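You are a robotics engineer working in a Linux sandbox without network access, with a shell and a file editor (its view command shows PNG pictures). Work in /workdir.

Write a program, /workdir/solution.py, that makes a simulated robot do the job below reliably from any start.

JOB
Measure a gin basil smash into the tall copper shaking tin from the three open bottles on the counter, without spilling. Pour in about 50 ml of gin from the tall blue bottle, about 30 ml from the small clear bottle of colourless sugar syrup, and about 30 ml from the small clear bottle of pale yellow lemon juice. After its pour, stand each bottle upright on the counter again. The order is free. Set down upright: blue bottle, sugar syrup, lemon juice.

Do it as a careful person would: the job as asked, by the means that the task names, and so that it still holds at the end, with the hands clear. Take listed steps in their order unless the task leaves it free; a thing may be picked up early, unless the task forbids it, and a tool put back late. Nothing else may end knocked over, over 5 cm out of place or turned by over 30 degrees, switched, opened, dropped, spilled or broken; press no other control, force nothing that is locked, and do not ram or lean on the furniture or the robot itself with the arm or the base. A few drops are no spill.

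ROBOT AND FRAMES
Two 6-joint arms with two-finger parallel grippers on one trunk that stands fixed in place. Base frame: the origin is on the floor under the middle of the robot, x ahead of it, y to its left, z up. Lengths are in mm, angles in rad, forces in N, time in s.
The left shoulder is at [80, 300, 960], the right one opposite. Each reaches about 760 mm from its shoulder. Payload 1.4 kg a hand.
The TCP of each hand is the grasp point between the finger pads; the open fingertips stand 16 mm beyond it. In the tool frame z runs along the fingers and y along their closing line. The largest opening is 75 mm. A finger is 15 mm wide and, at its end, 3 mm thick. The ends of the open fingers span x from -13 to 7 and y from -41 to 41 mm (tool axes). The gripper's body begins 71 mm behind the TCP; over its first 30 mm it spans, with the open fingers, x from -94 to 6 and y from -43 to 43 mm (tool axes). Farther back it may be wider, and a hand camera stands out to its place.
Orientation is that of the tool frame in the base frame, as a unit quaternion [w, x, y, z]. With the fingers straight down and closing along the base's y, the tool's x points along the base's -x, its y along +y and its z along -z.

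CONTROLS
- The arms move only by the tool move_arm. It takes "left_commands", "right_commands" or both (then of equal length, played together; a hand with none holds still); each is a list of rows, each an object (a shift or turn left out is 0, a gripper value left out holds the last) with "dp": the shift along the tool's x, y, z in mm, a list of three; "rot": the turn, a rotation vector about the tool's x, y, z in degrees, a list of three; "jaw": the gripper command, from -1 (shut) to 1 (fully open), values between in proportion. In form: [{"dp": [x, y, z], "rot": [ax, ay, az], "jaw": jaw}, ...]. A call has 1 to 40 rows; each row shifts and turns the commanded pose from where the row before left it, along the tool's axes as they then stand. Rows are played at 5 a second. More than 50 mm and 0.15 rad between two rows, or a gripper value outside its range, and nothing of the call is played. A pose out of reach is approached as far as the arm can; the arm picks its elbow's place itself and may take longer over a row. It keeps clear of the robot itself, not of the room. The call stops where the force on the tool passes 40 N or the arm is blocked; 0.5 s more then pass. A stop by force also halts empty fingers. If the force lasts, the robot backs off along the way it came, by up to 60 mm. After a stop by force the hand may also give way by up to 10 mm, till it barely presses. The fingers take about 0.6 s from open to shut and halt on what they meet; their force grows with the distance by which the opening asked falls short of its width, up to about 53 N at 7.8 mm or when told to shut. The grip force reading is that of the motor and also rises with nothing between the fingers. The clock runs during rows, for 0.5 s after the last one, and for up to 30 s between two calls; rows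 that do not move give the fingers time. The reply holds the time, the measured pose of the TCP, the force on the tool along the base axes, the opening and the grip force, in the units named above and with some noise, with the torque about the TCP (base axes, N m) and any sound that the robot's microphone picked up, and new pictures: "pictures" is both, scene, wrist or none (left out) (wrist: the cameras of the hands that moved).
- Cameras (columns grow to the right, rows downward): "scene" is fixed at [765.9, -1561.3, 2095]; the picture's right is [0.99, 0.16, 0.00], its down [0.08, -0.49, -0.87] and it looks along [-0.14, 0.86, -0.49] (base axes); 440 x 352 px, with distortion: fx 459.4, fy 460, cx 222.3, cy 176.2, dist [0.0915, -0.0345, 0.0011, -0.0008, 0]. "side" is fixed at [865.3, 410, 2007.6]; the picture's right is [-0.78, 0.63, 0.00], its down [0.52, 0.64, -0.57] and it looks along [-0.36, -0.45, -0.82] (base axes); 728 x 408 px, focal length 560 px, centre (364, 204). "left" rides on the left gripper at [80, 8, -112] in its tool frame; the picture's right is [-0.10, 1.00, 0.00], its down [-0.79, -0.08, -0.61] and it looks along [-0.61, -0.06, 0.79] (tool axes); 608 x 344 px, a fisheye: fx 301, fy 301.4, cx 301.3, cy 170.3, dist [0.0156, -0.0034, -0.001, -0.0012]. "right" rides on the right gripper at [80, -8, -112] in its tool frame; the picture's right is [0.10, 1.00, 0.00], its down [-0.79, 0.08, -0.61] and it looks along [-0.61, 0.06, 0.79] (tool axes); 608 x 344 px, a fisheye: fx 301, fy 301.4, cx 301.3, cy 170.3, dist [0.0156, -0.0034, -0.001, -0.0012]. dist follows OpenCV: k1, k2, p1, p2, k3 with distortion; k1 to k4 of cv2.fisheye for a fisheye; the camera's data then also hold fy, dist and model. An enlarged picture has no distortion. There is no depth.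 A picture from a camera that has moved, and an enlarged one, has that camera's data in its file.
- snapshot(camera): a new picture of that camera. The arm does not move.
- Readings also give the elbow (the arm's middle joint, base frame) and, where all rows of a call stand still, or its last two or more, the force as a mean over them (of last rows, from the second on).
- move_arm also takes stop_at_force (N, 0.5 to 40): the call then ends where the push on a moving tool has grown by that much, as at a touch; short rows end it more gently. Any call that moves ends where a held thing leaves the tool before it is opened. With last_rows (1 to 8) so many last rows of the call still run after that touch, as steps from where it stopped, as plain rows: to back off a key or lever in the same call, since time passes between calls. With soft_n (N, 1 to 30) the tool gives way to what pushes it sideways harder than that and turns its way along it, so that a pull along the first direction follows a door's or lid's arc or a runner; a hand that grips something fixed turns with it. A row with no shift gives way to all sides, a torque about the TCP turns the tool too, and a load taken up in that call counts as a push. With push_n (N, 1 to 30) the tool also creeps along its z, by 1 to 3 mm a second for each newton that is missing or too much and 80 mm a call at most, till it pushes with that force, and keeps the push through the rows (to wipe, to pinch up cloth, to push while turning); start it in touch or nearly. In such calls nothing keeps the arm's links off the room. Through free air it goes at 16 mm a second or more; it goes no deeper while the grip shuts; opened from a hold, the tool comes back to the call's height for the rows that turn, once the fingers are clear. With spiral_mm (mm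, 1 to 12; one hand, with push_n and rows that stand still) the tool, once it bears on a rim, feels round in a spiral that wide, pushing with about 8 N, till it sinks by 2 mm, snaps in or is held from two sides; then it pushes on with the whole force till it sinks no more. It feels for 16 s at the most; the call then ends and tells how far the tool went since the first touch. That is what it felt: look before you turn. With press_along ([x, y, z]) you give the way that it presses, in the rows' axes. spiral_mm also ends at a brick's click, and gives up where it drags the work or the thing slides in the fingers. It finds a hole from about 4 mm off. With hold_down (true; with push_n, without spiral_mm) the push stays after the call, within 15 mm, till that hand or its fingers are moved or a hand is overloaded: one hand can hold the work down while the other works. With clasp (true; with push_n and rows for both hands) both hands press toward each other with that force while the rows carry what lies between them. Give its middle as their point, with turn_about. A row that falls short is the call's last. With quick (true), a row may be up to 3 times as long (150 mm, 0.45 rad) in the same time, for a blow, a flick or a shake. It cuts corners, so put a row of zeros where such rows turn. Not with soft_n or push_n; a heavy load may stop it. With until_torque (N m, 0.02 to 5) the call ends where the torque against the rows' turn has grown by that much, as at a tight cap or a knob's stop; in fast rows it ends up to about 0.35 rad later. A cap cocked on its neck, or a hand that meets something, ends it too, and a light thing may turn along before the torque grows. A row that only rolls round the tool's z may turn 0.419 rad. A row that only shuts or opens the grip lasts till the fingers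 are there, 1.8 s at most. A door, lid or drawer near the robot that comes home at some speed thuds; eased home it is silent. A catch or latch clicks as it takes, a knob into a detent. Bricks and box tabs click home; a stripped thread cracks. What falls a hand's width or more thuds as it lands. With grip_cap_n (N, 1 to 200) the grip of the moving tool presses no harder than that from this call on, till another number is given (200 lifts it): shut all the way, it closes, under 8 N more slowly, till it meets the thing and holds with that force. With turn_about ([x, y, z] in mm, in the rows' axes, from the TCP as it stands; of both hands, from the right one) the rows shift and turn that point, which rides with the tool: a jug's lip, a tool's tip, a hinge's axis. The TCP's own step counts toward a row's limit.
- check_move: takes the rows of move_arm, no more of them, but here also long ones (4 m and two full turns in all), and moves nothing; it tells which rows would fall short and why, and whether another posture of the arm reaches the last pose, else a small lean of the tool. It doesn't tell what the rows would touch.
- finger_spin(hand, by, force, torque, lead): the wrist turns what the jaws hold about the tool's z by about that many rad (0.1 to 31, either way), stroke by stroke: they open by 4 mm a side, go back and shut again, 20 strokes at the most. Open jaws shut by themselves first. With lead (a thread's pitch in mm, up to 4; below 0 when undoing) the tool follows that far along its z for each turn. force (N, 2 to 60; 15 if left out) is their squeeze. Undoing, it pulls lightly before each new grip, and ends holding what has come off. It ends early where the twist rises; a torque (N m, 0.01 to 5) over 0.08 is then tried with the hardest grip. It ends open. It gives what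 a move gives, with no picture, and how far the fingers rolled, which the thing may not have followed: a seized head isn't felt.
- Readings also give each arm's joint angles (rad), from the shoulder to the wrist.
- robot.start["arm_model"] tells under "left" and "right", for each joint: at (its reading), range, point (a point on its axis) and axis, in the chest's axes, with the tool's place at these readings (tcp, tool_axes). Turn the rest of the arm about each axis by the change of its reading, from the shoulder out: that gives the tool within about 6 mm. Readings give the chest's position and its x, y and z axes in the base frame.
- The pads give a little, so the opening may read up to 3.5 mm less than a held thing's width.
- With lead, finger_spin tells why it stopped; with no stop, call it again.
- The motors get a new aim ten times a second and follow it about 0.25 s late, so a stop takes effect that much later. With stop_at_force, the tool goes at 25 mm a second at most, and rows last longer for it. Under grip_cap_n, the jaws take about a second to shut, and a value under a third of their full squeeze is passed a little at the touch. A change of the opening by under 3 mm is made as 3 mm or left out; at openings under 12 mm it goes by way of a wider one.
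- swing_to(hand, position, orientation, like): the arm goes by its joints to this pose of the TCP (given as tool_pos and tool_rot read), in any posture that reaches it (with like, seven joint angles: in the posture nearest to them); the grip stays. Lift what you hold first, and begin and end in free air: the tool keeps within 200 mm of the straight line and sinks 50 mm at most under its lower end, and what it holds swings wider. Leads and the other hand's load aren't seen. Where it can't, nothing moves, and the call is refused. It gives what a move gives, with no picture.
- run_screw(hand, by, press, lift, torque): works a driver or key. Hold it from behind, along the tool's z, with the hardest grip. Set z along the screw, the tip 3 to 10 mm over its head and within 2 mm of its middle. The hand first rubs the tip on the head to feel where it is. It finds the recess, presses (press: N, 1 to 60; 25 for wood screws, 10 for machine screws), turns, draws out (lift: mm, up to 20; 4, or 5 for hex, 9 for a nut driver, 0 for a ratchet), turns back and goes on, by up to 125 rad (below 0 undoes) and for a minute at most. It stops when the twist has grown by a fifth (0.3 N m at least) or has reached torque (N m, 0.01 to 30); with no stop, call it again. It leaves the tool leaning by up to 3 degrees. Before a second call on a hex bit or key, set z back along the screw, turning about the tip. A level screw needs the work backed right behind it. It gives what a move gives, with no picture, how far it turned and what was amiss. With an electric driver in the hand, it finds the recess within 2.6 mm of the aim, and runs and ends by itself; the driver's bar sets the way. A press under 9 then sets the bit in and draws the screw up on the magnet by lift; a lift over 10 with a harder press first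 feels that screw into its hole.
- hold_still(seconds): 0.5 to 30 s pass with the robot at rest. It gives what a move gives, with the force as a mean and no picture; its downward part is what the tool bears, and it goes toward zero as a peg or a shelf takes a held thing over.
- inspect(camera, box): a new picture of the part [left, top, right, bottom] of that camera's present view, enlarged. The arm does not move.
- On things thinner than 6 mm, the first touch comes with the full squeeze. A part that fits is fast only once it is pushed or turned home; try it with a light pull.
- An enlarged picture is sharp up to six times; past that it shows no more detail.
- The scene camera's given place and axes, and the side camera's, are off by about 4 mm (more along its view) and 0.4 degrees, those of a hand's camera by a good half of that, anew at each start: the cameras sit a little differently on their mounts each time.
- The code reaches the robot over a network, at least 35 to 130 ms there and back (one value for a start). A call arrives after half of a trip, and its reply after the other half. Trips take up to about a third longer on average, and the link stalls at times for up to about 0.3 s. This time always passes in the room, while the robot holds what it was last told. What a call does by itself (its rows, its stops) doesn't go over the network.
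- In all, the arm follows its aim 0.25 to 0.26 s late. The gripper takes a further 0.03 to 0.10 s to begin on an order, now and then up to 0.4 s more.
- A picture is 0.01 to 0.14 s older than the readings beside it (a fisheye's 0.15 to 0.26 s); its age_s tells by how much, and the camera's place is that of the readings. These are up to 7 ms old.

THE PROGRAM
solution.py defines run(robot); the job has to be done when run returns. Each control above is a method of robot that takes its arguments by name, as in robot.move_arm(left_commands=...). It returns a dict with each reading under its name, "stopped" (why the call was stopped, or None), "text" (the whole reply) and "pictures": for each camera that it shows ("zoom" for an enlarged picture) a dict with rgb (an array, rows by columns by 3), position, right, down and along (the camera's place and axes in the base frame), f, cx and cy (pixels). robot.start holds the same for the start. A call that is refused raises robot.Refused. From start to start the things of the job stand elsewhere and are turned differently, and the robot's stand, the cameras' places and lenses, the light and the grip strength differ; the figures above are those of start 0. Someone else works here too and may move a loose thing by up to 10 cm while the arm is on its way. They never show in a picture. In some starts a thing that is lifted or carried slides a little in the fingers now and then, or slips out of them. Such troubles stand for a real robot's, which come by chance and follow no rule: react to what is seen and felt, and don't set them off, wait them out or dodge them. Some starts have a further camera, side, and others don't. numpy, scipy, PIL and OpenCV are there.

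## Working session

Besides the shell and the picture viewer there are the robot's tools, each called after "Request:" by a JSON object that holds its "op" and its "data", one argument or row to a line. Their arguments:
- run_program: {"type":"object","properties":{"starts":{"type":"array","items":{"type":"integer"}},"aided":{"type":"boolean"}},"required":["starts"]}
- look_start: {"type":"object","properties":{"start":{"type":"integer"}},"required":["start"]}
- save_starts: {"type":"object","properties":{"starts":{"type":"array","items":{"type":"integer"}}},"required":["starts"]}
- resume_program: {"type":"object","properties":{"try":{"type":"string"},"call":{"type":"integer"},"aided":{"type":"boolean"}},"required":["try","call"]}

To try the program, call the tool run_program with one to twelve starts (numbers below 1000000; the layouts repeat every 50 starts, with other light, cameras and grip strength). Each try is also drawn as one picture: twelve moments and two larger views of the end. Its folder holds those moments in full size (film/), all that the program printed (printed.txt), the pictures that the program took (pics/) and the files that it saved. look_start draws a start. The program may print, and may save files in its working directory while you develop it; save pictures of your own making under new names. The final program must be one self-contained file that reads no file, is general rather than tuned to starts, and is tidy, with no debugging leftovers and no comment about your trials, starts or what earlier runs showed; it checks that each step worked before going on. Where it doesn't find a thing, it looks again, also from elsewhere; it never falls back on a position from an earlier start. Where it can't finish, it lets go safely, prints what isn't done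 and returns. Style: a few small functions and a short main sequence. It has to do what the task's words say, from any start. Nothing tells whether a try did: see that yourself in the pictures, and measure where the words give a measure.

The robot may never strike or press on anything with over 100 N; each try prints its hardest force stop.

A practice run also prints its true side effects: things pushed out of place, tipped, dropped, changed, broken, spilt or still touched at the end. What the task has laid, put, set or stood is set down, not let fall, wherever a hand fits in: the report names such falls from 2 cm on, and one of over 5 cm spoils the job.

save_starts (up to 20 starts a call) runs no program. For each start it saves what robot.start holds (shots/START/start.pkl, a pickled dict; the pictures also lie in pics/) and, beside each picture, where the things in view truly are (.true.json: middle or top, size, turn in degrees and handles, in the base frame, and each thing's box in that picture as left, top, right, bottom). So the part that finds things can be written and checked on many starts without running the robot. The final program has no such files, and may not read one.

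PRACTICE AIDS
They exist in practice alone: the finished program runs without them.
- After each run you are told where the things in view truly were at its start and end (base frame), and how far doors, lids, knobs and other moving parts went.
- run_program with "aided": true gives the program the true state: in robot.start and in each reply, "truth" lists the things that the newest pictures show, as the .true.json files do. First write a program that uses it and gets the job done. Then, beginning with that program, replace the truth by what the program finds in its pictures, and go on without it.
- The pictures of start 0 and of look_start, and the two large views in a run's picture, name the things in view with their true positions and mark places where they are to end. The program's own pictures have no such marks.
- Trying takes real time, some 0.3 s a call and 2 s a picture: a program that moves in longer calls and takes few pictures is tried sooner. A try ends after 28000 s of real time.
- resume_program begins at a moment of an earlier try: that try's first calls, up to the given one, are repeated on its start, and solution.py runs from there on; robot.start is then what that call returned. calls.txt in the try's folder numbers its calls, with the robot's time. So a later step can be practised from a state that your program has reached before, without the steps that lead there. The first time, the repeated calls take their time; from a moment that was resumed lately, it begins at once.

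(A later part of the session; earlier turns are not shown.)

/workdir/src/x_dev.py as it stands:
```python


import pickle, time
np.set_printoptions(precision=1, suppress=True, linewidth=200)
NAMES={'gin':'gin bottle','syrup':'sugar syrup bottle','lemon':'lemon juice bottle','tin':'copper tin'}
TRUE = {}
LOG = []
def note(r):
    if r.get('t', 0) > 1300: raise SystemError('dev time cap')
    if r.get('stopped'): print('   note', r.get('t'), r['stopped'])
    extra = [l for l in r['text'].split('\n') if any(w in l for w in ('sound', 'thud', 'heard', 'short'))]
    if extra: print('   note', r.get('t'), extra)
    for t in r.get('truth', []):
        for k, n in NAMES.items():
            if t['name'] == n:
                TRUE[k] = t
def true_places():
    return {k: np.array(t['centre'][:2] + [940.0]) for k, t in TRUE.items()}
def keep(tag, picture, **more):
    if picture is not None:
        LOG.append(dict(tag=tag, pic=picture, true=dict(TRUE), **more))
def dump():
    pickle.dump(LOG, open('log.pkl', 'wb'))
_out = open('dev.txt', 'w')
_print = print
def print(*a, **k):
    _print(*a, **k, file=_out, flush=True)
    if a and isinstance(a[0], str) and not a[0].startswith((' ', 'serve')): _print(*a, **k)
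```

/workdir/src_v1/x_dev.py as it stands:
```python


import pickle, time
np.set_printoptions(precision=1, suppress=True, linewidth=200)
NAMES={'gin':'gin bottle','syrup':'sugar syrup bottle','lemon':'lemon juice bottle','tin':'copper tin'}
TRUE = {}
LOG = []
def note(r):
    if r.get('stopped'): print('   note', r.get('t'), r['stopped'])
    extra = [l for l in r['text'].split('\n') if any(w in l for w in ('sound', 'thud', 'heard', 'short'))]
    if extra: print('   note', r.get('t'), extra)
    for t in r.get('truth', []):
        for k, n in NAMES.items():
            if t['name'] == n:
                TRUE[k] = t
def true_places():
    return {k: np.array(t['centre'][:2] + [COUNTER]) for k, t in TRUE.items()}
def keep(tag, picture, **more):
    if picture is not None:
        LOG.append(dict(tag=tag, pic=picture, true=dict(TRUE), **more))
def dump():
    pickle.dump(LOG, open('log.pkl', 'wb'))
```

Request:
{"op": "run_program", "data": {
  "starts": [10,13,15,16,17,18,19,20,21,22,23,24],
  "aided": true
}}

```text
start 10: the program ran to its end; ended at 658 s after 262 calls; force stops 0; side effects: none; picture: runs/040_start10/film.png
truly, at the start (base frame, mm): gin bottle middle [557.0, -58.0, 1080.0], turned -60.0 degrees; copper tin middle [568.0, 61.0, 1028.0], turned -8.0 degrees; sugar syrup bottle middle [594.0, -167.0, 1038.0], turned -88.0 degrees; lemon juice bottle middle [627.0, 199.0, 1038.0], turned 44.0 degrees; spring strainer middle [450.0, -802.0, 950.0], turned -90.0 degrees; lemon juicer middle [690.0, 430.0, 973.0], turned -90.0 degrees; double rocks glass middle [650.0, -360.0, 1014.0], turned -90.0 degrees; shaker tin middle [675.0, -525.0, 1050.0], turned -90.0 degrees
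truly, at the end (base frame, mm): gin bottle middle [554.0, -61.0, 1080.0], turned -51.0 degrees; copper tin middle [568.0, 61.0, 1028.0], turned -8.0 degrees; sugar syrup bottle middle [524.0, -241.0, 1038.0], turned -150.0 degrees; lemon juice bottle middle [619.0, 198.0, 1038.0], turned 57.0 degrees; double rocks glass middle [650.0, -360.0, 1014.0], turned -90.0 degrees; drip grate top [668.0, -435.0, 962.0], turned -90.0 degrees; shaker tin middle [675.0, -525.0, 1050.0], turned -90.0 degrees; small shaker tin middle [675.0, -525.0, 1183.0], turned -90.0 degrees
truly, parts that move: top counter drawer slides from 0 (shut) to 400 (open) mm: 0 at the start, 0 to 0 on the way, 0 at the end

  level 80.8 score 4.03/0.85 seen 1 [-0.5  1.5 54.2] [-0.3  1.9  0. ] [2.2, -2.4]

  level 82.8 score 3.79/0.57 seen 1 [-0.4  1.4 59.1] [-0.3  3.5 -0. ] [1.9, -1.5]

  level 82.0 score 5.15/0.89 seen 1 [ 3.7 -0.3 56.4] [-0.3  1.6 -0. ] [-1.6, 4.7]

  level 76.0 score 4.43/0.81 seen 1 [ 3.7 -0.4 56.3] [-0.3  2.1 -0. ] [-1.5, 4.9]

  level 69.0 score 4.75/0.87 seen 1 [ 3.7 -0.6 56.7] [-0.3  2.2 -0. ] [-2.4, 4.4]

  level 65.6 score 5.50/0.74 seen 1 [ 3.6 -0.4 56.5] [-0.3  2.  -0. ] [-2.5, 4.4]

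  level 62.2 score 4.23/0.60 seen 1 [ 3.5 -0.6 56.7] [-0.3  2.  -0. ] [-1.5, 3.9]

  level 52.0 score 1.36/0.80 seen 1 [ 3.8 -0.2 57.3] [0.1 0.7 0. ] [-1.9, 3.7]

  level 52.4 score 1.35/0.90 seen 1 [ 3.9 -0.4 57.5] [ 0.1  1.  -0. ] [-2.2, 3.4]

  level 52.4 score 4.35/1.38 seen 1 [ 3.5 -0.5 55.4] [0.  0.4 0. ] [-1.9, 4.1]

  level 48.4 score 3.91/1.22 seen 1 [ 3.5 -0.5 55.5] [0.  0.6 0. ] [-1.9, 3.7]

  level 42.4 score 3.90/1.15 seen 1 [ 3.6 -0.3 55.7] [-0.   0.7  0. ] [-2.0, 3.6]

  level 39.2 score 3.23/1.30 seen 1 [ 3.7 -0.5 55.5] [0.  0.9 0. ] [-2.2, 4.2]

  level 63.6 score 2.23/0.86 seen 1 [ 2.6  0.1 55.1] [0.2 0.4 0. ] [-0.6, -4.6]

  level 57.6 score 1.54/0.86 seen 1 [ 2.7  0.2 55.2] [0.2 0.6 0. ] [-1.0, -4.6]

  level 55.0 score 1.20/0.97 seen 1 [ 3.3  1.  59.9] [0.2 1.4 0. ] [-2.1, -5.6]

  level 55.6 score 1.80/0.89 seen 1 [ 3.7  1.2 60.3] [0.2 1.6 0. ] [-2.5, -5.1]

  level 51.4 score 1.76/0.95 seen 1 [ 4.2  1.4 60.4] [0.3 1.4 0. ] [-2.4, -5.4]

  level 50.0 score 1.34/0.73 seen 1 [ 4.6  1.7 66.4] [ 0.3  0.8 -0. ] [-2.1, -6.0]
gin: 52 of 50 ml poured 
syrup: 29 of 30 ml poured 
lemon: 30 of 30 ml poured

start 13: the program ran to its end; ended at 659 s after 275 calls; force stops 0; side effects: none; picture: runs/040_start13/film.png
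truly, at the start (base frame, mm): gin bottle middle [424.0, -193.0, 1080.0], turned -109.0 degrees; copper tin middle [453.0, -8.0, 1028.0], turned -170.0 degrees; mixing counter top [690.0, -550.0, 940.0], turned -90.0 degrees; sugar syrup bottle middle [612.0, -198.0, 1038.0], turned -38.0 degrees; lemon juice bottle middle [539.0, 165.0, 1038.0], turned -160.0 degrees; double rocks glass middle [650.0, -460.0, 1014.0], turned -90.0 degrees; drip grate top [668.0, -535.0, 962.0], turned -90.0 degrees
truly, at the end (base frame, mm): gin bottle middle [431.0, -190.0, 1080.0], turned -97.0 degrees; copper tin middle [453.0, -8.0, 1028.0], turned -170.0 degrees; mixing counter top [690.0, -550.0, 940.0], turned -90.0 degrees; sugar syrup bottle middle [424.0, -309.0, 1038.0], turned -160.0 degrees; lemon juice bottle middle [535.0, 166.0, 1038.0], turned -161.0 degrees; double rocks glass middle [650.0, -460.0, 1014.0], turned -90.0 degrees

  level 85.0 score 4.16/0.69 seen 1 [-1.2  0.2 53.1] [1. 2. 0.] [1.2, 6.4]

  level 86.0 score 4.40/0.70 seen 1 [-1.4  0.2 53.6] [1.  2.8 0. ] [0.8, 6.1]

  level 85.6 score 3.10/0.80 seen 1 [-0.8  0.2 54.8] [0.9 4.9 0. ] [0.4, 6.1]

  level 79.8 score 3.95/0.78 seen 1 [-0.4  0.1 54.5] [0.7 5.4 0. ] [0.4, 5.6]

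  level 72.4 score 4.06/0.82 seen 1 [ 0.   0.4 55.5] [0.6 5.9 0. ] [0.8, 5.5]

  level 64.8 score 5.17/0.63 seen 1 [ 0.4  0.7 62.8] [0.5 5.5 0.1] [0.8, 5.8]

  level 51.8 score 3.10/1.06 seen 1 [ 3.6  0.2 56.9] [0.  0.2 0. ] [0.5, -6.8]

  level 43.8 score 2.73/1.04 seen 1 [ 3.5  0.  56.8] [ 0.1  0.3 -0. ] [0.2, -6.9]

  level 40.8 score 3.30/1.15 seen 1 [ 3.4  0.  56.7] [0.1 0.5 0. ] [0.5, -7.4]

  level 38.6 score 3.12/1.01 seen 1 [ 3.5  0.  57. ] [ 0.1  0.3 -0. ] [0.5, -8.0]

  level 83.2 score 1.03/0.91 seen 1 [ 2.4  0.2 55.5] [-0.7  0.2 -0. ] [-2.4, 1.3]

  level 83.0 score 1.06/0.91 seen 1 [ 2.4  0.3 55.1] [-0.7  0.4 -0. ] [-2.6, 1.9]

  level 49.0 score 2.05/0.93 seen 1 [ 1.4 -0.1 57.7] [-0.5  0.6 -0. ] [-3.3, 0.6]

  level 44.0 score 2.00/0.90 seen 1 [ 1.3  0.1 57.6] [-0.6  0.7  0. ] [-3.3, 0.1]

  level 38.6 score 1.99/0.94 seen 1 [ 1.2  0.  57.5] [-0.6  0.8 -0. ] [-3.7, 0.4]

  level 36.6 score 1.69/1.05 seen 1 [ 1.2 -0.1 57.7] [-0.7  0.8 -0. ] [-3.5, 0.2]

  level 37.4 score 1.67/0.91 seen 1 [ 1.1 -0.1 57.3] [-0.7  0.8  0. ] [-3.0, 0.8]

  level 34.6 score 1.47/1.10 seen 1 [ 1.  -0.1 60.4] [-0.7  0.9 -0. ] [-2.6, 1.0]

  level 35.0 score 1.38/0.94 seen 1 [ 0.8  0.  60.2] [-0.8  1.  -0. ] [-3.1, 1.4]

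  level 35.0 score 5.10/0.91 seen 1 [ 1.9  0.  58.1] [-0.6  0.4 -0. ] [-3.3, 0.3]
gin: 56 of 50 ml poured 
syrup: 31 of 30 ml poured 
lemon: 29 of 30 ml poured

start 15: the program ran to its end; ended at 484 s after 211 calls; force stops 0; side effects: none; picture: runs/040_start15/film.png
truly, at the start (base frame, mm): gin bottle middle [460.0, -75.0, 1080.0], turned -125.0 degrees; copper tin middle [662.0, -85.0, 1028.0], turned 21.0 degrees; mixing counter top [690.0, -550.0, 940.0], turned -90.0 degrees; sugar syrup bottle middle [459.0, -287.0, 1038.0], turned 155.0 degrees; lemon juice bottle middle [541.0, 88.0, 1038.0], turned -59.0 degrees; lemon juicer middle [690.0, 330.0, 973.0], turned -90.0 degrees; double rocks glass middle [650.0, -460.0, 1014.0], turned -90.0 degrees
truly, at the end (base frame, mm): gin bottle middle [459.0, -70.0, 1080.0], turned -123.0 degrees; copper tin middle [662.0, -85.0, 1028.0], turned 21.0 degrees; mixing counter top [690.0, -550.0, 940.0], turned -90.0 degrees; sugar syrup bottle middle [455.0, -287.0, 1038.0], turned 157.0 degrees; lemon juice bottle middle [538.0, 88.0, 1038.0], turned -58.0 degrees; double rocks glass middle [650.0, -460.0, 1014.0], turned -90.0 degrees; lemon juicer middle [690.0, 330.0, 973.0], turned -90.0 degrees; drip grate top [668.0, -535.0, 962.0], turned -90.0 degrees

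  level 77.6 score 3.29/0.71 seen 1 [ 0.4 -0.8 55. ] [-0.8  1.9 -0. ] [2.9, -0.3]

  level 73.8 score 2.76/0.69 seen 1 [ 0.3 -0.6 54.9] [-0.9  2.3 -0. ] [2.2, 0.2]

  level 68.2 score 2.45/0.65 seen 1 [ 0.2 -0.7 54.9] [-0.9  2.4 -0. ] [2.5, -0.1]

  level 63.8 score 2.55/0.62 seen 1 [ 0.1 -0.7 54.9] [-0.9  2.6 -0. ] [2.9, 0.1]

  level 61.2 score 2.45/0.71 seen 1 [ 0.  -0.6 55.1] [-0.9  2.7 -0. ] [2.6, -0.6]

  level 60.8 score 2.03/0.73 seen 1 [-0.1 -0.6 55.1] [-0.9  2.6 -0. ] [2.6, -0.8]

  level 58.8 score 2.80/0.66 seen 1 [-0.2 -0.7 55.2] [-0.9  2.8 -0. ] [2.0, -0.5]

  level 51.2 score 3.45/0.91 seen 1 [ 4.9 -1.1 56.1] [-0.2  0.6 -0. ] [-3.2, 1.5]

  level 42.4 score 3.64/0.75 seen 1 [ 5.1 -1.1 56.4] [-0.2  0.9 -0. ] [-3.3, 0.9]

  level 39.0 score 3.82/0.68 seen 1 [ 4.8 -1.2 56.1] [-0.2 -0.1  0. ] [-3.0, 0.6]

  level 39.2 score 3.88/0.78 seen 1 [ 5.  -1.2 56.4] [-0.2  0.7 -0. ] [-3.2, 1.2]

  level 36.8 score 3.21/0.71 seen 1 [ 4.8 -1.2 56. ] [-0.2 -0.1  0. ] [-2.7, 1.1]

  level 53.8 score 6.46/1.04 seen 1 [ 2.2 -0.1 56. ] [-0.1  0.2 -0. ] [0.6, 1.6]

  level 48.0 score 5.86/0.98 seen 1 [ 2.2 -0.1 56. ] [-0.1  0.3 -0. ] [0.6, 2.4]

  level 43.6 score 7.47/1.19 seen 1 [ 2.1  0.  56.2] [-0.1  0.2  0. ] [-0.4, 2.1]

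  level 40.6 score 5.94/1.18 seen 1 [ 2.2  0.1 55.8] [-0.1  0.2  0. ] [0.0, 2.3]
gin: 52 of 50 ml poured 
syrup: 29 of 30 ml poured 
lemon: 32 of 30 ml poured

start 16: the program ran to its end; ended at 445 s after 192 calls; force stops 0; side effects: none; picture: runs/040_start16/film.png
truly, at the start (base frame, mm): gin bottle middle [417.0, -51.0, 1080.0], turned -106.0 degrees; copper tin middle [679.0, -61.0, 1028.0], turned -171.0 degrees; mixing counter top [690.0, -550.0, 940.0], turned -90.0 degrees; sugar syrup bottle middle [428.0, -186.0, 1038.0], turned -25.0 degrees; lemon juice bottle middle [623.0, 169.0, 1038.0], turned 19.0 degrees; lemon juicer middle [690.0, 330.0, 973.0], turned -90.0 degrees; double rocks glass middle [650.0, -460.0, 1014.0], turned -90.0 degrees; drip grate top [668.0, -535.0, 962.0], turned -90.0 degrees
truly, at the end (base frame, mm): gin bottle middle [414.0, -50.0, 1080.0], turned -103.0 degrees; copper tin middle [679.0, -61.0, 1028.0], turned -171.0 degrees; mixing counter top [690.0, -550.0, 940.0], turned -90.0 degrees; sugar syrup bottle middle [426.0, -188.0, 1038.0], turned -25.0 degrees; lemon juice bottle middle [625.0, 174.0, 1038.0], turned 25.0 degrees; double rocks glass middle [650.0, -460.0, 1014.0], turned -90.0 degrees; lemon juicer middle [690.0, 330.0, 973.0], turned -90.0 degrees; drip grate top [668.0, -535.0, 962.0], turned -90.0 degrees

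  level 75.6 score 4.14/0.64 seen 1 [ 0.9  0.4 56.4] [0.8 2.9 0. ] [4.0, 5.0]

  level 75.4 score 5.54/0.56 seen 1 [ 0.8  0.3 56.7] [0.8 3.9 0. ] [3.8, 3.7]

  level 66.2 score 5.91/0.63 seen 1 [ 0.6 -0.1 56.9] [0.9 4.  0. ] [3.6, 3.9]

  level 61.2 score 5.34/0.60 seen 1 [ 0.5  0.  56.9] [0.9 4.3 0. ] [3.2, 4.2]

  level 58.4 score 6.03/0.69 seen 1 [ 0.4 -0.  56.8] [0.9 4.4 0. ] [3.5, 4.1]

  level 47.6 score 4.22/1.38 seen 1 [ 4.   0.3 56.3] [-0.1  0.6 -0. ] [1.8, 2.0]

  level 42.4 score 3.77/1.74 seen 1 [ 4.1  0.3 56.7] [-0.1  0.9 -0. ] [1.6, 2.3]

  level 38.0 score 3.16/1.28 seen 1 [ 4.1  0.3 56.6] [-0.1  1.  -0. ] [1.0, 1.2]

  level 35.4 score 3.26/1.21 seen 1 [ 4.1  0.4 56.5] [-0.2  1.   0. ] [1.2, 1.4]

  level 33.8 score 2.86/1.17 seen 1 [ 4.2  0.3 56.4] [-0.2  1.1  0. ] [0.9, 2.0]

  level 55.0 score 2.23/0.95 seen 1 [ 3.6 -0.9 53.8] [0.1 0.2 0. ] [0.6, 3.7]

  level 46.0 score 1.93/0.94 seen 1 [ 3.7 -0.9 53.7] [ 0.1  0.2 -0. ] [1.1, 3.9]

  level 43.4 score 2.29/0.91 seen 1 [ 3.6 -1.  53.8] [0.1 0.4 0. ] [0.7, 4.1]

  level 41.6 score 2.49/1.23 seen 1 [ 3.7 -1.1 53.8] [0.1 0.4 0. ] [0.7, 4.0]
gin: 48 of 50 ml poured 
syrup: 30 of 30 ml poured 
lemon: 30 of 30 ml poured

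start 17: the program ran to its end; ended at 479 s after 200 calls; force stops 0; side effects: none; picture: runs/040_start17/film.png
truly, at the start (base frame, mm): gin bottle middle [434.0, -60.0, 1080.0], turned 169.0 degrees; copper tin middle [571.0, -119.0, 1028.0], turned 112.0 degrees; sugar syrup bottle middle [732.0, -194.0, 1038.0], turned 0.0 degrees; lemon juice bottle middle [732.0, 109.0, 1038.0], turned -24.0 degrees; lemon juicer middle [740.0, 280.0, 973.0], turned -90.0 degrees
truly, at the end (base frame, mm): gin bottle middle [431.0, -60.0, 1080.0], turned 163.0 degrees; copper tin middle [571.0, -119.0, 1028.0], turned 112.0 degrees; mixing counter top [740.0, -600.0, 940.0], turned -90.0 degrees; sugar syrup bottle middle [532.0, -245.0, 1038.0], turned -15.0 degrees; lemon juice bottle middle [516.0, 145.0, 1038.0], turned -40.0 degrees
truly, parts that move: top counter drawer slides from 0 (shut) to 400 (open) mm: 0 at the start, 0 to 0 on the way, 0 at the end

  level 97.2 score 4.22/0.54 seen 1 [ 3.4 -2.2 56.9] [0.8 2.6 0. ] [3.3, 0.4]

  level 99.0 score 3.18/0.62 seen 1 [ 3.8 -2.2 57.7] [0.8 4.2 0. ] [2.8, 0.6]

  level 97.4 score 3.14/1.00 seen 1 [ 3.9 -2.2 57.6] [0.7 4.4 0. ] [2.7, 1.5]

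  level 87.8 score 4.03/0.64 seen 1 [ 4.  -2.1 57.6] [0.7 4.2 0. ] [1.8, 1.3]

  level 80.6 score 5.01/0.57 seen 1 [ 4.1 -2.2 57.7] [0.6 4.4 0. ] [2.4, 1.1]

  level 77.2 score 4.81/0.62 seen 1 [ 4.2 -2.3 57.6] [0.6 4.2 0. ] [2.4, 0.3]

  level 58.6 score 3.88/1.70 seen 1 [ 4.8 -1.8 56.7] [-0.1  0.3 -0. ] [1.0, 2.2]

  level 52.8 score 3.93/1.00 seen 1 [ 5.  -2.  56.9] [-0.1 -0.1  0. ] [1.3, 2.9]

  level 46.0 score 4.78/1.35 seen 1 [ 5.2 -2.  56.9] [-0.2  0.   0. ] [1.2, 2.6]

  level 45.0 score 5.39/1.39 seen 1 [ 5.3 -1.9 56.9] [-0.2 -0.1  0. ] [1.1, 2.5]

  level 51.4 score 4.17/0.70 seen 1 [ 1.4  0.7 49.7] [ 0.2  0.1 -0. ] [3.2, -0.8]

  level 45.2 score 3.71/0.87 seen 1 [ 1.4  1.2 48.3] [0.2 0.9 0. ] [2.9, -1.5]

  level 41.6 score 2.89/0.81 seen 1 [ 1.3  1.5 52.9] [0.2 1.1 0. ] [2.7, -2.1]

  level 38.2 score 4.17/0.87 seen 1 [ 1.2  1.7 52.8] [0.1 1.1 0. ] [2.5, -1.2]
gin: 55 of 50 ml poured 
syrup: 30 of 30 ml poured 
lemon: 29 of 30 ml poured

start 18: the program ran to its end; ended at 572 s after 241 calls; force stops 0; side effects: none; picture: runs/040_start18/film.png
truly, at the start (base frame, mm): gin bottle middle [475.0, 68.0, 1080.0], turned -180.0 degrees; copper tin middle [632.0, 58.0, 1028.0], turned 151.0 degrees; sugar syrup bottle middle [672.0, -76.0, 1038.0], turned -14.0 degrees; lemon juice bottle middle [563.0, 194.0, 1038.0], turned -140.0 degrees; lemon juicer middle [740.0, 380.0, 973.0], turned -90.0 degrees
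truly, at the end (base frame, mm): gin bottle middle [471.0, 69.0, 1080.0], turned -161.0 degrees; copper tin middle [632.0, 58.0, 1028.0], turned 151.0 degrees; mixing counter top [740.0, -500.0, 940.0], turned -90.0 degrees; sugar syrup bottle middle [674.0, -76.0, 1038.0], turned -3.0 degrees; lemon juice bottle middle [455.0, 217.0, 1038.0], turned 159.0 degrees; double rocks glass middle [700.0, -410.0, 1014.0], turned -90.0 degrees

  level 75.4 score 2.67/0.77 seen 1 [-4.2 -0.  54.4] [0.6 0.2 0. ] [5.1, 2.8]

  level 69.0 score 3.51/0.75 seen 1 [-4.5 -0.1 54.5] [0.7 0.4 0. ] [3.9, 2.2]

  level 66.8 score 4.62/0.81 seen 1 [-4.8  0.2 54.5] [ 0.6  0.2 -0. ] [4.1, 1.6]

  level 61.4 score 5.44/0.88 seen 1 [-4.9  0.3 54.7] [ 0.5  0.1 -0. ] [4.2, 2.5]

  level 62.6 score 4.91/0.76 seen 1 [-4.8  0.2 62.6] [0.4 0.9 0. ] [3.2, 1.8]

  level 59.2 score 5.27/0.72 seen 1 [-4.7  0.2 62.4] [0.4 1.5 0. ] [3.1, 1.6]

  level 57.2 score 5.05/0.99 seen 1 [-4.6  0.1 68.1] [0.3 1.7 0. ] [3.6, 1.1]

  level 48.4 score 4.66/2.03 seen 1 [ 4.5  0.7 53.9] [-0.4 -0.9  0. ] [1.4, 0.8]

  level 42.4 score 5.31/2.12 seen 1 [ 4.8  0.5 54.2] [-0.4 -1.   0. ] [1.5, -0.3]

  level 39.4 score 6.23/2.05 seen 1 [ 5.   0.9 62.1] [-0.5 -1.2  0. ] [1.9, 0.6]

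  level 36.6 score 6.47/1.87 seen 1 [ 5.2  0.9 62.1] [-0.5 -0.9 -0. ] [1.5, 0.8]

  level 35.2 score 6.83/1.94 seen 1 [ 5.3  1.  62. ] [-0.5 -1.  -0. ] [2.3, 0.5]

  level 57.0 score 1.12/0.90 seen 1 [ 5.1 -2.4 54.8] [ 0.2  0.5 -0. ] [3.1, 6.0]

  level 57.0 score 1.09/0.84 seen 1 [ 5.2 -2.5 54.6] [0.2 0.8 0. ] [3.4, 5.7]

  level 56.2 score 3.84/0.81 seen 1 [ 3.  -2.7 55.5] [-0.1  1.3 -0. ] [2.9, 5.6]

  level 50.2 score 4.65/0.66 seen 1 [ 3.1 -2.5 55.9] [-0.1  2.  -0. ] [2.3, 5.5]

  level 44.8 score 2.87/0.88 seen 1 [ 3.1 -2.5 55.6] [-0.1  2.2 -0. ] [2.5, 5.3]

  level 42.6 score 3.36/0.81 seen 1 [ 3.3 -2.3 55.6] [-0.   2.3 -0. ] [2.6, 5.2]
gin: 50 of 50 ml poured 
syrup: 29 of 30 ml poured 
lemon: 30 of 30 ml poured

start 19: the program ran to its end; ended at 646 s after 281 calls; force stops 0; side effects: none; picture: runs/040_start19/film.png
truly, at the start (base frame, mm): gin bottle middle [463.0, -119.0, 1080.0], turned 145.0 degrees; copper tin middle [725.0, 47.0, 1028.0], turned 7.0 degrees; sugar syrup bottle middle [695.0, -64.0, 1038.0], turned -171.0 degrees; lemon juice bottle middle [635.0, 259.0, 1038.0], turned 81.0 degrees; lemon juicer middle [740.0, 380.0, 973.0], turned -90.0 degrees
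truly, at the end (base frame, mm): gin bottle middle [440.0, -94.0, 1080.0], turned 140.0 degrees; copper tin middle [725.0, 47.0, 1028.0], turned 7.0 degrees; sugar syrup bottle middle [520.0, 57.0, 1038.0], turned 175.0 degrees; lemon juice bottle middle [624.0, 248.0, 1038.0], turned 18.0 degrees; double rocks glass middle [700.0, -410.0, 1014.0], turned -90.0 degrees

  level 73.8 score 2.49/0.72 seen 1 [-3.1  2.2 53.9] [0.3 0.4 0. ] [3.8, 3.7]

  level 60.2 score 4.41/0.74 seen 1 [-3.3  2.6 54.1] [0.3 1.5 0. ] [3.0, 4.0]

  level 54.0 score 4.83/0.80 seen 1 [-3.5  2.7 57.6] [0.2 2.3 0. ] [3.4, 4.0]

  level 50.6 score 1.15/0.90 seen 1 [-0.1 -0.4 56.7] [ 0.1 -0.1  0. ] [2.3, 0.5]

  level 75.8 score 0.87/0.85 seen 1 [-0.2 -0.1 56.9] [0.1 0.1 0. ] [2.8, 0.1]

  level 47.4 score 3.52/2.54 seen 0 [  3.5  -1.8 112.4] [0.5 1.8 0. ] [5.1, 3.3]

  level 50.2 score 4.22/1.08 seen 1 [ 2.1 -1.5 56.1] [0.1 0.9 0. ] [2.5, -0.1]

  level 41.4 score 4.33/0.89 seen 1 [ 1.8 -1.5 60.8] [ 0.2  0.6 -0. ] [3.6, 1.6]

  level 38.8 score 2.99/2.77 seen 1 [ 1.6 -1.5 66.8] [ 0.2  0.7 -0. ] [-2.1, 1.1]

  level 39.2 score 4.66/0.80 seen 1 [ 1.4 -1.5 66.5] [ 0.2  0.4 -0. ] [3.4, 1.3]

  level 39.6 score 4.94/0.93 seen 1 [ 3.8 -1.4 62.3] [ 0.2 -0.   0. ] [2.6, 0.2]

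  level 37.6 score 4.32/0.95 seen 1 [ 3.8 -1.5 62.6] [ 0.2 -0.   0. ] [2.2, 0.6]

  level 36.8 score 5.06/1.06 seen 1 [ 3.8 -1.5 62.6] [0.2 0.2 0. ] [3.0, 0.2]

  level 60.0 score 2.77/1.06 seen 1 [ 3.6 -1.6 54.6] [0.1 0.8 0. ] [3.4, -0.4]

  level 51.0 score 3.39/1.54 seen 1 [ 3.7 -1.6 54.3] [ 0.1  0.1 -0. ] [4.2, 0.1]

  level 48.0 score 3.90/1.43 seen 1 [ 4.  -1.4 54.6] [ 0.1 -0.2 -0. ] [3.7, -0.6]

  level 46.4 score 5.30/1.14 seen 1 [ 4.2 -1.1 61.8] [ 0.1 -0.5 -0. ] [4.0, -0.5]
gin: 55 of 50 ml poured 
syrup: 30 of 30 ml poured 
lemon: 30 of 30 ml poured

start 20: the program ran to its end; ended at 434 s after 187 calls; force stops 0; side effects: none; picture: runs/040_start20/film.png
truly, at the start (base frame, mm): gin bottle middle [475.0, -93.0, 1080.0], turned -37.0 degrees; copper tin middle [608.0, -116.0, 1028.0], turned -61.0 degrees; mixing counter top [740.0, -500.0, 940.0], turned -90.0 degrees; sugar syrup bottle middle [547.0, -259.0, 1038.0], turned 124.0 degrees; lemon juice bottle middle [690.0, 173.0, 1038.0], turned 40.0 degrees; lemon juicer middle [740.0, 380.0, 973.0], turned -90.0 degrees
truly, at the end (base frame, mm): gin bottle middle [474.0, -92.0, 1080.0], turned -41.0 degrees; copper tin middle [608.0, -116.0, 1028.0], turned -61.0 degrees; mixing counter top [740.0, -500.0, 940.0], turned -90.0 degrees; sugar syrup bottle middle [550.0, -258.0, 1038.0], turned 118.0 degrees; lemon juice bottle middle [691.0, 171.0, 1038.0], turned 55.0 degrees; double rocks glass middle [700.0, -410.0, 1014.0], turned -90.0 degrees

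  level 95.0 score 1.90/0.78 seen 1 [-0.8 -2.7 54.8] [-0.3  1.  -0. ] [3.5, 6.5]

  level 95.8 score 3.04/0.54 seen 1 [-1.  -2.9 57.8] [-0.3  1.6 -0. ] [2.6, 5.6]

  level 84.4 score 4.17/0.76 seen 1 [-1.3 -2.8 57.9] [-0.2  1.5 -0. ] [2.9, 6.0]

  level 77.0 score 3.74/0.77 seen 1 [-1.6 -2.7 57.8] [-0.2  1.7 -0. ] [2.3, 5.8]

  level 59.8 score 4.61/0.93 seen 1 [ 8.1 -2.1 55.7] [-0.5  0.5 -0. ] [1.7, 3.9]

  level 56.6 score 4.39/1.05 seen 1 [ 8.2 -2.  55.6] [-0.5  0.2  0. ] [2.2, 3.8]

  level 53.4 score 3.65/1.06 seen 1 [ 8.8 -2.3 55.9] [-0.5  1.1 -0. ] [2.5, 4.4]

  level 47.6 score 5.02/1.09 seen 1 [ 9.  -2.4 56. ] [-0.5  1.3 -0. ] [2.1, 3.6]

  level 46.6 score 5.71/0.97 seen 1 [ 9.5 -2.6 62.9] [-0.5  1.8 -0. ] [1.8, 4.2]

  level 52.2 score 2.86/0.84 seen 1 [ 3.4 -0.6 50.8] [0.  0.5 0. ] [4.9, 4.3]

  level 45.2 score 2.07/0.96 seen 1 [ 3.6 -0.6 51.2] [ 0.   0.4 -0. ] [4.1, 3.8]

  level 39.6 score 2.10/1.09 seen 1 [ 3.6 -0.7 51.2] [ 0.1  0.4 -0. ] [4.4, 3.8]

  level 38.8 score 1.73/0.88 seen 1 [ 3.6 -0.4 51.2] [ 0.1  0.3 -0. ] [4.6, 4.5]
gin: 50 of 50 ml poured 
syrup: 29 of 30 ml poured 
lemon: 30 of 30 ml poured

start 21: the program ran to its end; ended at 484 s after 178 calls; force stops 0; side effects: none; picture: runs/040_start21/film.png
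truly, at the start (base frame, mm): gin bottle middle [366.0, 187.0, 1080.0], turned -5.0 degrees; copper tin middle [672.0, 140.0, 1028.0], turned -158.0 degrees; mixing counter top [690.0, -350.0, 940.0], turned -90.0 degrees; sugar syrup bottle middle [611.0, -46.0, 1038.0], turned -150.0 degrees; lemon juice bottle middle [471.0, 236.0, 1038.0], turned -139.0 degrees; spring strainer middle [450.0, -702.0, 950.0], turned -90.0 degrees; shaker tin middle [675.0, -425.0, 1050.0], turned -90.0 degrees
truly, at the end (base frame, mm): gin bottle middle [366.0, 187.0, 1080.0], turned -5.0 degrees; copper tin middle [672.0, 140.0, 1028.0], turned -158.0 degrees; mixing counter top [690.0, -350.0, 940.0], turned -90.0 degrees; sugar syrup bottle middle [611.0, -46.0, 1038.0], turned -150.0 degrees; lemon juice bottle middle [471.0, 236.0, 1038.0], turned -139.0 degrees; double rocks glass middle [650.0, -260.0, 1014.0], turned -90.0 degrees; shaker tin middle [675.0, -425.0, 1050.0], turned -90.0 degrees; drip grate top [668.0, -335.0, 962.0], turned -90.0 degrees; small shaker tin middle [675.0, -425.0, 1183.0], turned -90.0 degrees; spring strainer middle [450.0, -702.0, 950.0], turned -90.0 degrees
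Trouble: the arm fell short
Trouble: the arm fell short
Trouble: the arm fell short
Trouble: the arm fell short
Trouble: the arm fell short
Trouble: the arm fell short
Trouble: the arm fell short
Trouble: the arm fell short
gin: 0 of 50 ml poured - not done
syrup: 0 of 30 ml poured - not done
lemon: 0 of 30 ml poured - not done

start 22: the program ran to its end; ended at 451 s after 197 calls; force stops 0; side effects: none; picture: runs/040_start22/film.png
truly, at the start (base frame, mm): gin bottle middle [476.0, -60.0, 1080.0], turned -168.0 degrees; copper tin middle [664.0, 1.0, 1028.0], turned -45.0 degrees; mixing counter top [740.0, -450.0, 940.0], turned -90.0 degrees; sugar syrup bottle middle [578.0, -117.0, 1038.0], turned -111.0 degrees; lemon juice bottle middle [501.0, 178.0, 1038.0], turned -6.0 degrees; spring strainer middle [500.0, -802.0, 950.0], turned -90.0 degrees
truly, at the end (base frame, mm): gin bottle middle [456.0, -12.0, 1080.0], turned -165.0 degrees; copper tin middle [664.0, 1.0, 1028.0], turned -45.0 degrees; mixing counter top [740.0, -450.0, 940.0], turned -90.0 degrees; sugar syrup bottle middle [573.0, -113.0, 1038.0], turned -110.0 degrees; lemon juice bottle middle [499.0, 180.0, 1038.0], turned -4.0 degrees; double rocks glass middle [700.0, -360.0, 1014.0], turned -90.0 degrees

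  level 74.2 score 3.70/0.81 seen 1 [ 0.3 -2.2 57.1] [-0.5  1.3 -0. ] [3.8, 6.1]

  level 67.0 score 2.12/0.93 seen 1 [ 0.1 -2.2 57.2] [-0.5  1.5 -0. ] [3.3, 5.7]

  level 62.2 score 2.73/0.96 seen 1 [-0.2 -2.6 57.4] [-0.5  1.8 -0. ] [3.8, 6.4]

  level 58.8 score 2.81/0.95 seen 1 [-0.3 -2.4 57. ] [-0.6  2.1 -0. ] [3.5, 6.2]

  level 55.2 score 2.97/1.07 seen 1 [-0.5 -2.4 57.1] [-0.6  2.3 -0. ] [3.0, 6.3]

  level 63.4 score 3.34/0.69 seen 1 [ 3.8 -2.9 58.3] [0.1 0.7 0. ] [2.6, 2.9]

  level 57.8 score 2.41/0.74 seen 1 [ 3.8 -3.1 58.3] [0.1 1.  0. ] [2.3, 3.1]

  level 53.2 score 3.62/0.80 seen 1 [ 3.8 -3.  58.5] [0.1 1.6 0. ] [2.0, 2.5]

  level 50.6 score 3.34/0.86 seen 1 [ 3.8 -3.  58.3] [0.1 1.6 0. ] [2.9, 3.0]

  level 60.0 score 1.82/1.10 seen 1 [ 3.6  0.5 55.1] [0.3 0.4 0. ] [1.4, 0.7]

  level 59.8 score 1.87/0.92 seen 1 [ 3.6  0.4 55.2] [0.3 0.6 0. ] [0.9, 0.4]

  level 52.6 score 2.58/0.92 seen 1 [ 3.6  0.4 55.3] [ 0.3  0.4 -0. ] [0.7, -0.1]

  level 48.8 score 2.22/0.96 seen 1 [ 3.6  0.6 55.1] [ 0.3  0.5 -0. ] [0.3, 0.2]

  level 47.0 score 2.54/0.95 seen 1 [ 3.6  0.6 55.4] [ 0.3  0.4 -0. ] [0.5, 0.6]
gin: 53 of 50 ml poured 
syrup: 28 of 30 ml poured 
lemon: 28 of 30 ml poured

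start 23: the program ran to its end; ended at 445 s after 241 calls; force stops 0; side effects: gin f8 broken; spilled 196 ml or g; gin f8 was dropped, not set down; something was spilt; picture: runs/040_start23/film.png
truly, at the start (base frame, mm): gin bottle middle [487.0, 4.0, 1080.0], turned -120.0 degrees; copper tin middle [632.0, -84.0, 1028.0], turned -6.0 degrees; mixing counter top [740.0, -500.0, 940.0], turned -90.0 degrees; sugar syrup bottle middle [641.0, -173.0, 1038.0], turned 176.0 degrees; lemon juice bottle middle [691.0, 198.0, 1038.0], turned 117.0 degrees; lemon juicer middle [740.0, 380.0, 973.0], turned -90.0 degrees
truly, at the end (base frame, mm): gin bottle middle [10496.0, -7505.0, -59860.0], turned -124.0 degrees; copper tin middle [632.0, -84.0, 1028.0], turned -6.0 degrees; mixing counter top [740.0, -500.0, 940.0], turned -90.0 degrees; sugar syrup bottle middle [641.0, -173.0, 1038.0], turned 176.0 degrees; lemon juice bottle middle [691.0, 198.0, 1038.0], turned 117.0 degrees; double rocks glass middle [700.0, -410.0, 1014.0], turned -90.0 degrees

  level 97.6 score 2.13/0.67 seen 1 [-2.2 -1.3 58.5] [0.4 0.6 0. ] [4.3, 5.4]

  level 98.4 score 1.95/0.68 seen 1 [-2.5 -1.3 58.5] [0.4 1.  0. ] [4.2, 5.8]

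  level 96.0 score 3.40/1.37 seen 1 [-2.7 -1.3 61.1] [0.3 0.7 0. ] [3.5, 4.8]

  level 90.6 score 6.03/0.95 seen 1 [-2.9 -1.3 60.9] [0.3 0.6 0. ] [3.7, 4.5]

  level 83.8 score 5.86/0.73 seen 1 [-3.1 -1.3 63.4] [0.2 0.5 0. ] [3.7, 5.0]

  level 81.6 score 6.21/0.67 seen 1 [-3.3 -1.2 63.8] [0.1 0.5 0. ] [3.1, 4.9]

  level 81.0 score 6.50/0.90 seen 1 [-3.2 -1.5 70.8] [0.1 0.7 0. ] [3.5, 5.4]
Trouble: stopped in row 17 (right hand): the held thing left the tool; the commanded pose is now the measured one
Trouble: the gin was not found
Trouble: the gin was not found
Trouble: the gin was not found
Trouble: the gin was not found
Trouble: the gin was not found
Trouble: the gin was not found
Trouble: the gin was not found
gin: 46 of 50 ml poured - not done
syrup: 0 of 30 ml poured - not done
lemon: 0 of 30 ml poured - not done

start 24: the program ran to its end; ended at 945 s after 399 calls; force stops 2, the hardest at 40 N; side effects: none; picture: runs/040_start24/film.png
truly, at the start (base frame, mm): gin bottle middle [483.0, 122.0, 1080.0], turned 143.0 degrees; copper tin middle [672.0, 4.0, 1028.0], turned 89.0 degrees; sugar syrup bottle middle [513.0, -137.0, 1038.0], turned 41.0 degrees; lemon juice bottle middle [553.0, 225.0, 1038.0], turned -116.0 degrees; spring strainer middle [500.0, -802.0, 950.0], turned -90.0 degrees; double rocks glass middle [700.0, -360.0, 1014.0], turned -90.0 degrees
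truly, at the end (base frame, mm): gin bottle middle [454.0, 64.0, 1080.0], turned 126.0 degrees; copper tin middle [672.0, 4.0, 1028.0], turned 89.0 degrees; mixing counter top [740.0, -450.0, 940.0], turned -90.0 degrees; sugar syrup bottle middle [511.0, -138.0, 1038.0], turned 40.0 degrees; lemon juice bottle middle [533.0, 291.0, 1038.0], turned -166.0 degrees; double rocks glass middle [700.0, -360.0, 1014.0], turned -90.0 degrees; drip grate top [718.0, -435.0, 962.0], turned -90.0 degrees
Trouble: stopped in row 19 (right hand): the arm was blocked; the commanded pose is now the measured one
Trouble: stopped in row 20 (right hand): the arm was blocked; the commanded pose is now the measured one
Trouble: stopped in row 20 (right hand): the arm was blocked; the commanded pose is now the measured one
Trouble: stopped in row 20 (right hand): the arm was blocked; the commanded pose is now the measured one

  level 84.4 score 2.73/0.73 seen 1 [-0.7  1.4 56.5] [0.1 0.6 0. ] [5.1, 6.3]

  level 73.6 score 3.02/0.71 seen 1 [-0.9  1.6 56.6] [0.1 0.8 0. ] [4.8, 6.0]

  level 64.4 score 2.33/0.72 seen 1 [-1.2  1.5 56.7] [0.1 1.1 0. ] [5.1, 5.4]

  level 50.2 score 4.88/1.26 seen 1 [ 6.4  0.8 58.2] [0.1 0.2 0. ] [8.9, 3.3]
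Trouble: stopped in row 25 (right hand): the force on the tool passed its limit at 40 N (the readings are from after the stop); the commanded pose is now the measured one

  level 88.8 score 0.99/0.76 seen 1 [ 4.9  1.8 55.9] [0.4 0.2 0. ] [2.2, 3.1]

  level 88.0 score 1.00/0.80 seen 1 [ 4.8  1.6 55.5] [ 0.4  0.1 -0. ] [2.7, 3.6]

  level 50.2 score 3.95/0.81 seen 1 [ 3.1  1.9 54.2] [0.  0.3 0. ] [1.2, 2.0]

  level 36.8 score 4.99/0.95 seen 1 [ 3.1  1.7 53.9] [ 0.1  0.3 -0. ] [2.0, 2.2]

  level 48.6 score 3.93/0.90 seen 1 [ 5.6  0.8 57.3] [0.3 0.1 0. ] [2.2, 2.6]

  level 44.0 score 2.84/1.01 seen 1 [ 5.7  0.8 57.2] [ 0.3  0.1 -0. ] [2.1, 2.5]

  level 39.4 score 3.77/0.97 seen 1 [ 5.8  0.8 57.4] [0.3 0.2 0. ] [1.5, 2.3]

  level 36.2 score 2.73/0.95 seen 1 [ 5.8  0.8 57.1] [ 0.3  0.1 -0. ] [2.4, 2.6]

  level 35.6 score 3.10/1.01 seen 1 [ 5.8  0.8 57.5] [0.4 0.4 0. ] [1.5, 1.8]
gin: 55 of 50 ml poured 
syrup: 30 of 30 ml poured 
lemon: 29 of 30 ml poured
```

```bash
cd /workdir && sed -i "s/startswith((' ', 'serve'))/startswith((' ', 'serve', '\\\\n'))/" src/x_dev.py && grep -n startswith src/x_dev.py; grep -v '^   aligned\|^  find' runs/040_start21/dev.txt | head -24 | cut -c1-330; echo; grep -v '^   aligned\|^  find' runs/040_start23/dev.txt | head -60 | cut -c1-260; sed -n 88,112p runs/040_start23/calls.txt
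```

```text
28:    if a and isinstance(a[0], str) and not a[0].startswith((' ', 'serve', '\n')): _print(*a, **k)
   sight left ['gin', 'tin', 'lemon', 'syrup'] 0.22 |x| 2.9
   sight left ['gin', 'tin', 'lemon', 'syrup'] 0.24 |x| 1.7
   sight right ['gin', 'tin', 'lemon', 'syrup'] 0.35 |x| 2.0
   sight right ['gin', 'tin', 'lemon', 'syrup'] 0.34 |x| 3.0
  errors {'gin': array([ 1.5, -4.6]), 'syrup': array([-1.5,  0.1]), 'lemon': array([ 1.4, -1.8]), 'tin': array([-0.5,  0. ])} [ 0.8 -0.  -0.1  1.   0.9 -5.8  0.2 -0.7 -0.6 -0.7  0.3  2.7]
serve gin left 18 57 t 14.1 yaw -0.37
   note 59.1 ["left hand out of reach, approached as far as the arm can: row 11 (row 11: the arm would meet the robot's body; short by 8.0 mm and 0.07 rad)"]
Trouble: the arm fell short
 cpu 38.132802684
   sight left ['gin', 'tin', 'lemon', 'syrup'] 0.19 |x| 1.4
   sight left ['gin', 'tin', 'lemon', 'syrup'] 0.27 |x| 1.9
   sight right ['gin', 'tin', 'lemon', 'syrup'] 0.30 |x| 1.3
   sight right ['gin', 'tin', 'lemon', 'syrup'] 0.33 |x| 2.8
  errors {'gin': array([ 0.5, -0.7]), 'syrup': array([0.2, 2.2]), 'lemon': array([1.6, 1.1]), 'tin': array([1.2, 2.1])} [ 1.   0.3 -0.3  1.   1.  -5.7  0.3 -0.4 -0.8 -0.7  0.4  2.8]
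serve gin left 18 57 t 75.6 yaw -0.36
   note 119.3 ["left hand out of reach, approached as far as the arm can: row 10 (row 10: the arm would meet the robot's body; short by 8.0 mm and 0.052 rad)"]
Trouble: the arm fell short
 cpu 71.690468401
   sight left ['gin', 'tin', 'lemon', 'syrup'] 0.19 |x| 1.8
   sight left ['gin', 'tin', 'lemon', 'syrup'] 0.26 |x| 1.5
   sight right ['gin', 'tin', 'lemon', 'syrup'] 0.29 |x| 1.9
   sight right ['gin', 'tin', 'lemon', 'syrup'] 0.32 |x| 1.7
  errors {'gin': array([ 0.8, -1.5]), 'syrup': array([-1.3,  4.3]), 'lemon': array([-0.5,  2.3]), 'tin': array([-2.1,  3.4])} [ 1.1  0.3 -0.3  1.1  0.9 -5.9  0.5 -0.4 -1.  -0.5  0.4  2.8]
serve gin left 18 57 t 135.3 yaw -0.36

   sight left ['gin', 'tin', 'lemon', 'syrup'] 0.22 |x| 1.7
   sight left ['gin', 'tin', 'lemon', 'syrup'] 0.26 |x| 2.3
   sight right ['gin', 'tin', 'lemon', 'syrup'] 0.29 |x| 1.2
   sight right ['gin', 'tin', 'lemon', 'syrup'] 0.31 |x| 1.6
  errors {'gin': array([-2.3,  1.7]), 'syrup': array([-6.5, -1.3]), 'lemon': array([-5.1, -1.6]), 'tin': array([-6.4, -1.9])} [ 0.4 -0.4 -0.3 -0.1  1.2 -0.5  0.3 -0.3  0.   1.6  1.2 -0.4]
serve gin right 18 57 t 26.1 yaw 0.62
   sight right ['gin'] 0.49 |x| 1.5
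  look gin right [1.3 3.6] err [-1.   5.3] [ 0.3 -0.3  0.2  1.4  1.1 -0.4]
   sight right ['gin'] 0.54 |x| 2.5
  look gin right [-2.9 -2.4] err [-3.9  2.9] [ 0.2 -0.1  0.   1.4  1.1 -0.6]
  gap 59.8
  lip [ -5.7  15.  220. ] -90.0 tin err [-6.  -1.7]
    gain 0.0 at 0    foot 0.14 5.0    foot 0.20 6.1
  level 97.6 score 2.13/0.67 seen 1 [-2.2 -1.3 58.5] [0.4 0.6 0. ] [4.3, 5.4]
   tin 1.18 1.18
    gain 0.0 at 0    foot 0.15 5.2    foot 0.20 5.9
  level 98.4 score 1.95/0.68 seen 1 [-2.5 -1.3 58.5] [0.4 1.  0. ] [4.2, 5.8]
  TIP gin vol 246.1 over 0.20 offset -1.50 got -2.2
   tin 1.18 1.18
    gain 0.0 at 0    foot 0.30 5.2    foot 0.14 6.7
  level 96.0 score 3.40/1.37 seen 1 [-2.7 -1.3 61.1] [0.3 0.7 0. ] [3.5, 4.8]
  TIP gin vol 248.3 over 1.82 offset 0.07 got 6.7
   tin 1.19 1.19
    gain 0.0 at 0    foot 0.23 5.1    foot 0.16 6.7
  level 90.6 score 6.03/0.95 seen 1 [-2.9 -1.3 60.9] [0.3 0.6 0. ] [3.7, 4.5]
  TIP gin vol 241.6 over 2.75 offset 1.14 got 15.0
   tin 1.18 1.18
    gain 0.0 at 0    foot 0.34 4.1    foot 0.16 6.8
  level 83.8 score 5.86/0.73 seen 1 [-3.1 -1.3 63.4] [0.2 0.5 0. ] [3.7, 5.0]
  TIP gin vol 226.7 over 2.90 offset 1.64 got 18.8
   tin 1.18 1.18
    gain 0.0 at 0    foot 0.34 4.3    foot 0.14 6.9
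  level 81.6 score 6.21/0.67 seen 1 [-3.3 -1.2 63.8] [0.1 0.5 0. ] [3.1, 4.9]
  TIP gin vol 207.8 over 2.38 offset 1.61 got 6.1
   tin 1.18 1.18
    gain 0.0 at 0    foot 0.05 1.9    foot 0.24 3.8
  level 81.0 score 6.50/0.90 seen 1 [-3.2 -1.5 70.8] [0.1 0.7 0. ] [3.5, 5.4]
  TIP gin vol 201.7 over 2.28 offset 1.72 got 1.7
 put gin [ 46.9 -18.9] yaw 0.55
   sight right ['gin'] 0.49 |x| 2.5
  look gin right [2.3 3.2] err [0.3 1.2] [ 0.1 -0.1  0.1  1.3  1.1 -0.8]
serve gin right 18 57 t 242.7 yaw 0.55
   sight right ['gin'] 0.44 |x| 1.0
  look gin right [-3.5  0.6] err [-3.2  1.8] [ 0.1 -0.1  0.1  1.3  1.1 -0.9]
   sight right ['gin'] 0.57 |x| 1.6
  look gin right [-1.5 -1.1] err [-4.7  0.7] [ 0.1 -0.   0.1  1.3  1.1 -1. ]
  gap 60.5
  lip [ -5.7  15.  220. ] -90.0 tin err [-6.  -1.9]
   note 266.3 stopped in row 17 (right hand): the held thing left the tool; the commanded pose is now the measured one
Trouble: stopped in row 17 (right hand): the held thing left the tool; the commanded pose is now the measured one
 cpu 93.185852704
   note 298.2 ['heard: crash']
Trouble: the gin was not found
 cpu 95.279861003
Trouble: the gin was not found
 cpu 97.310588106
Trouble: the gin was not found
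 cpu 99.135983747
Trouble: the gin was not found
 cpu 101.169972844
88 204.8 s swing_to
89 207.4 s hold_still
90 207.5 s inspect
91 208.6 s swing_to
92 211.1 s hold_still
93 211.2 s inspect
94 237.1 s move_arm
95 238.6 s move_arm
96 240.2 s move_arm
97 241.6 s move_arm
98 242.7 s hold_still
99 242.7 s inspect
100 246.8 s move_arm
101 247.8 s hold_still
102 247.9 s inspect
103 251.3 s move_arm
104 252.3 s move_arm
105 253.4 s hold_still
106 253.4 s inspect
107 257.3 s move_arm
108 258.3 s move_arm
109 259.2 s move_arm
110 260.2 s move_arm
111 262.3 s move_arm
112 266.3 s move_arm
```

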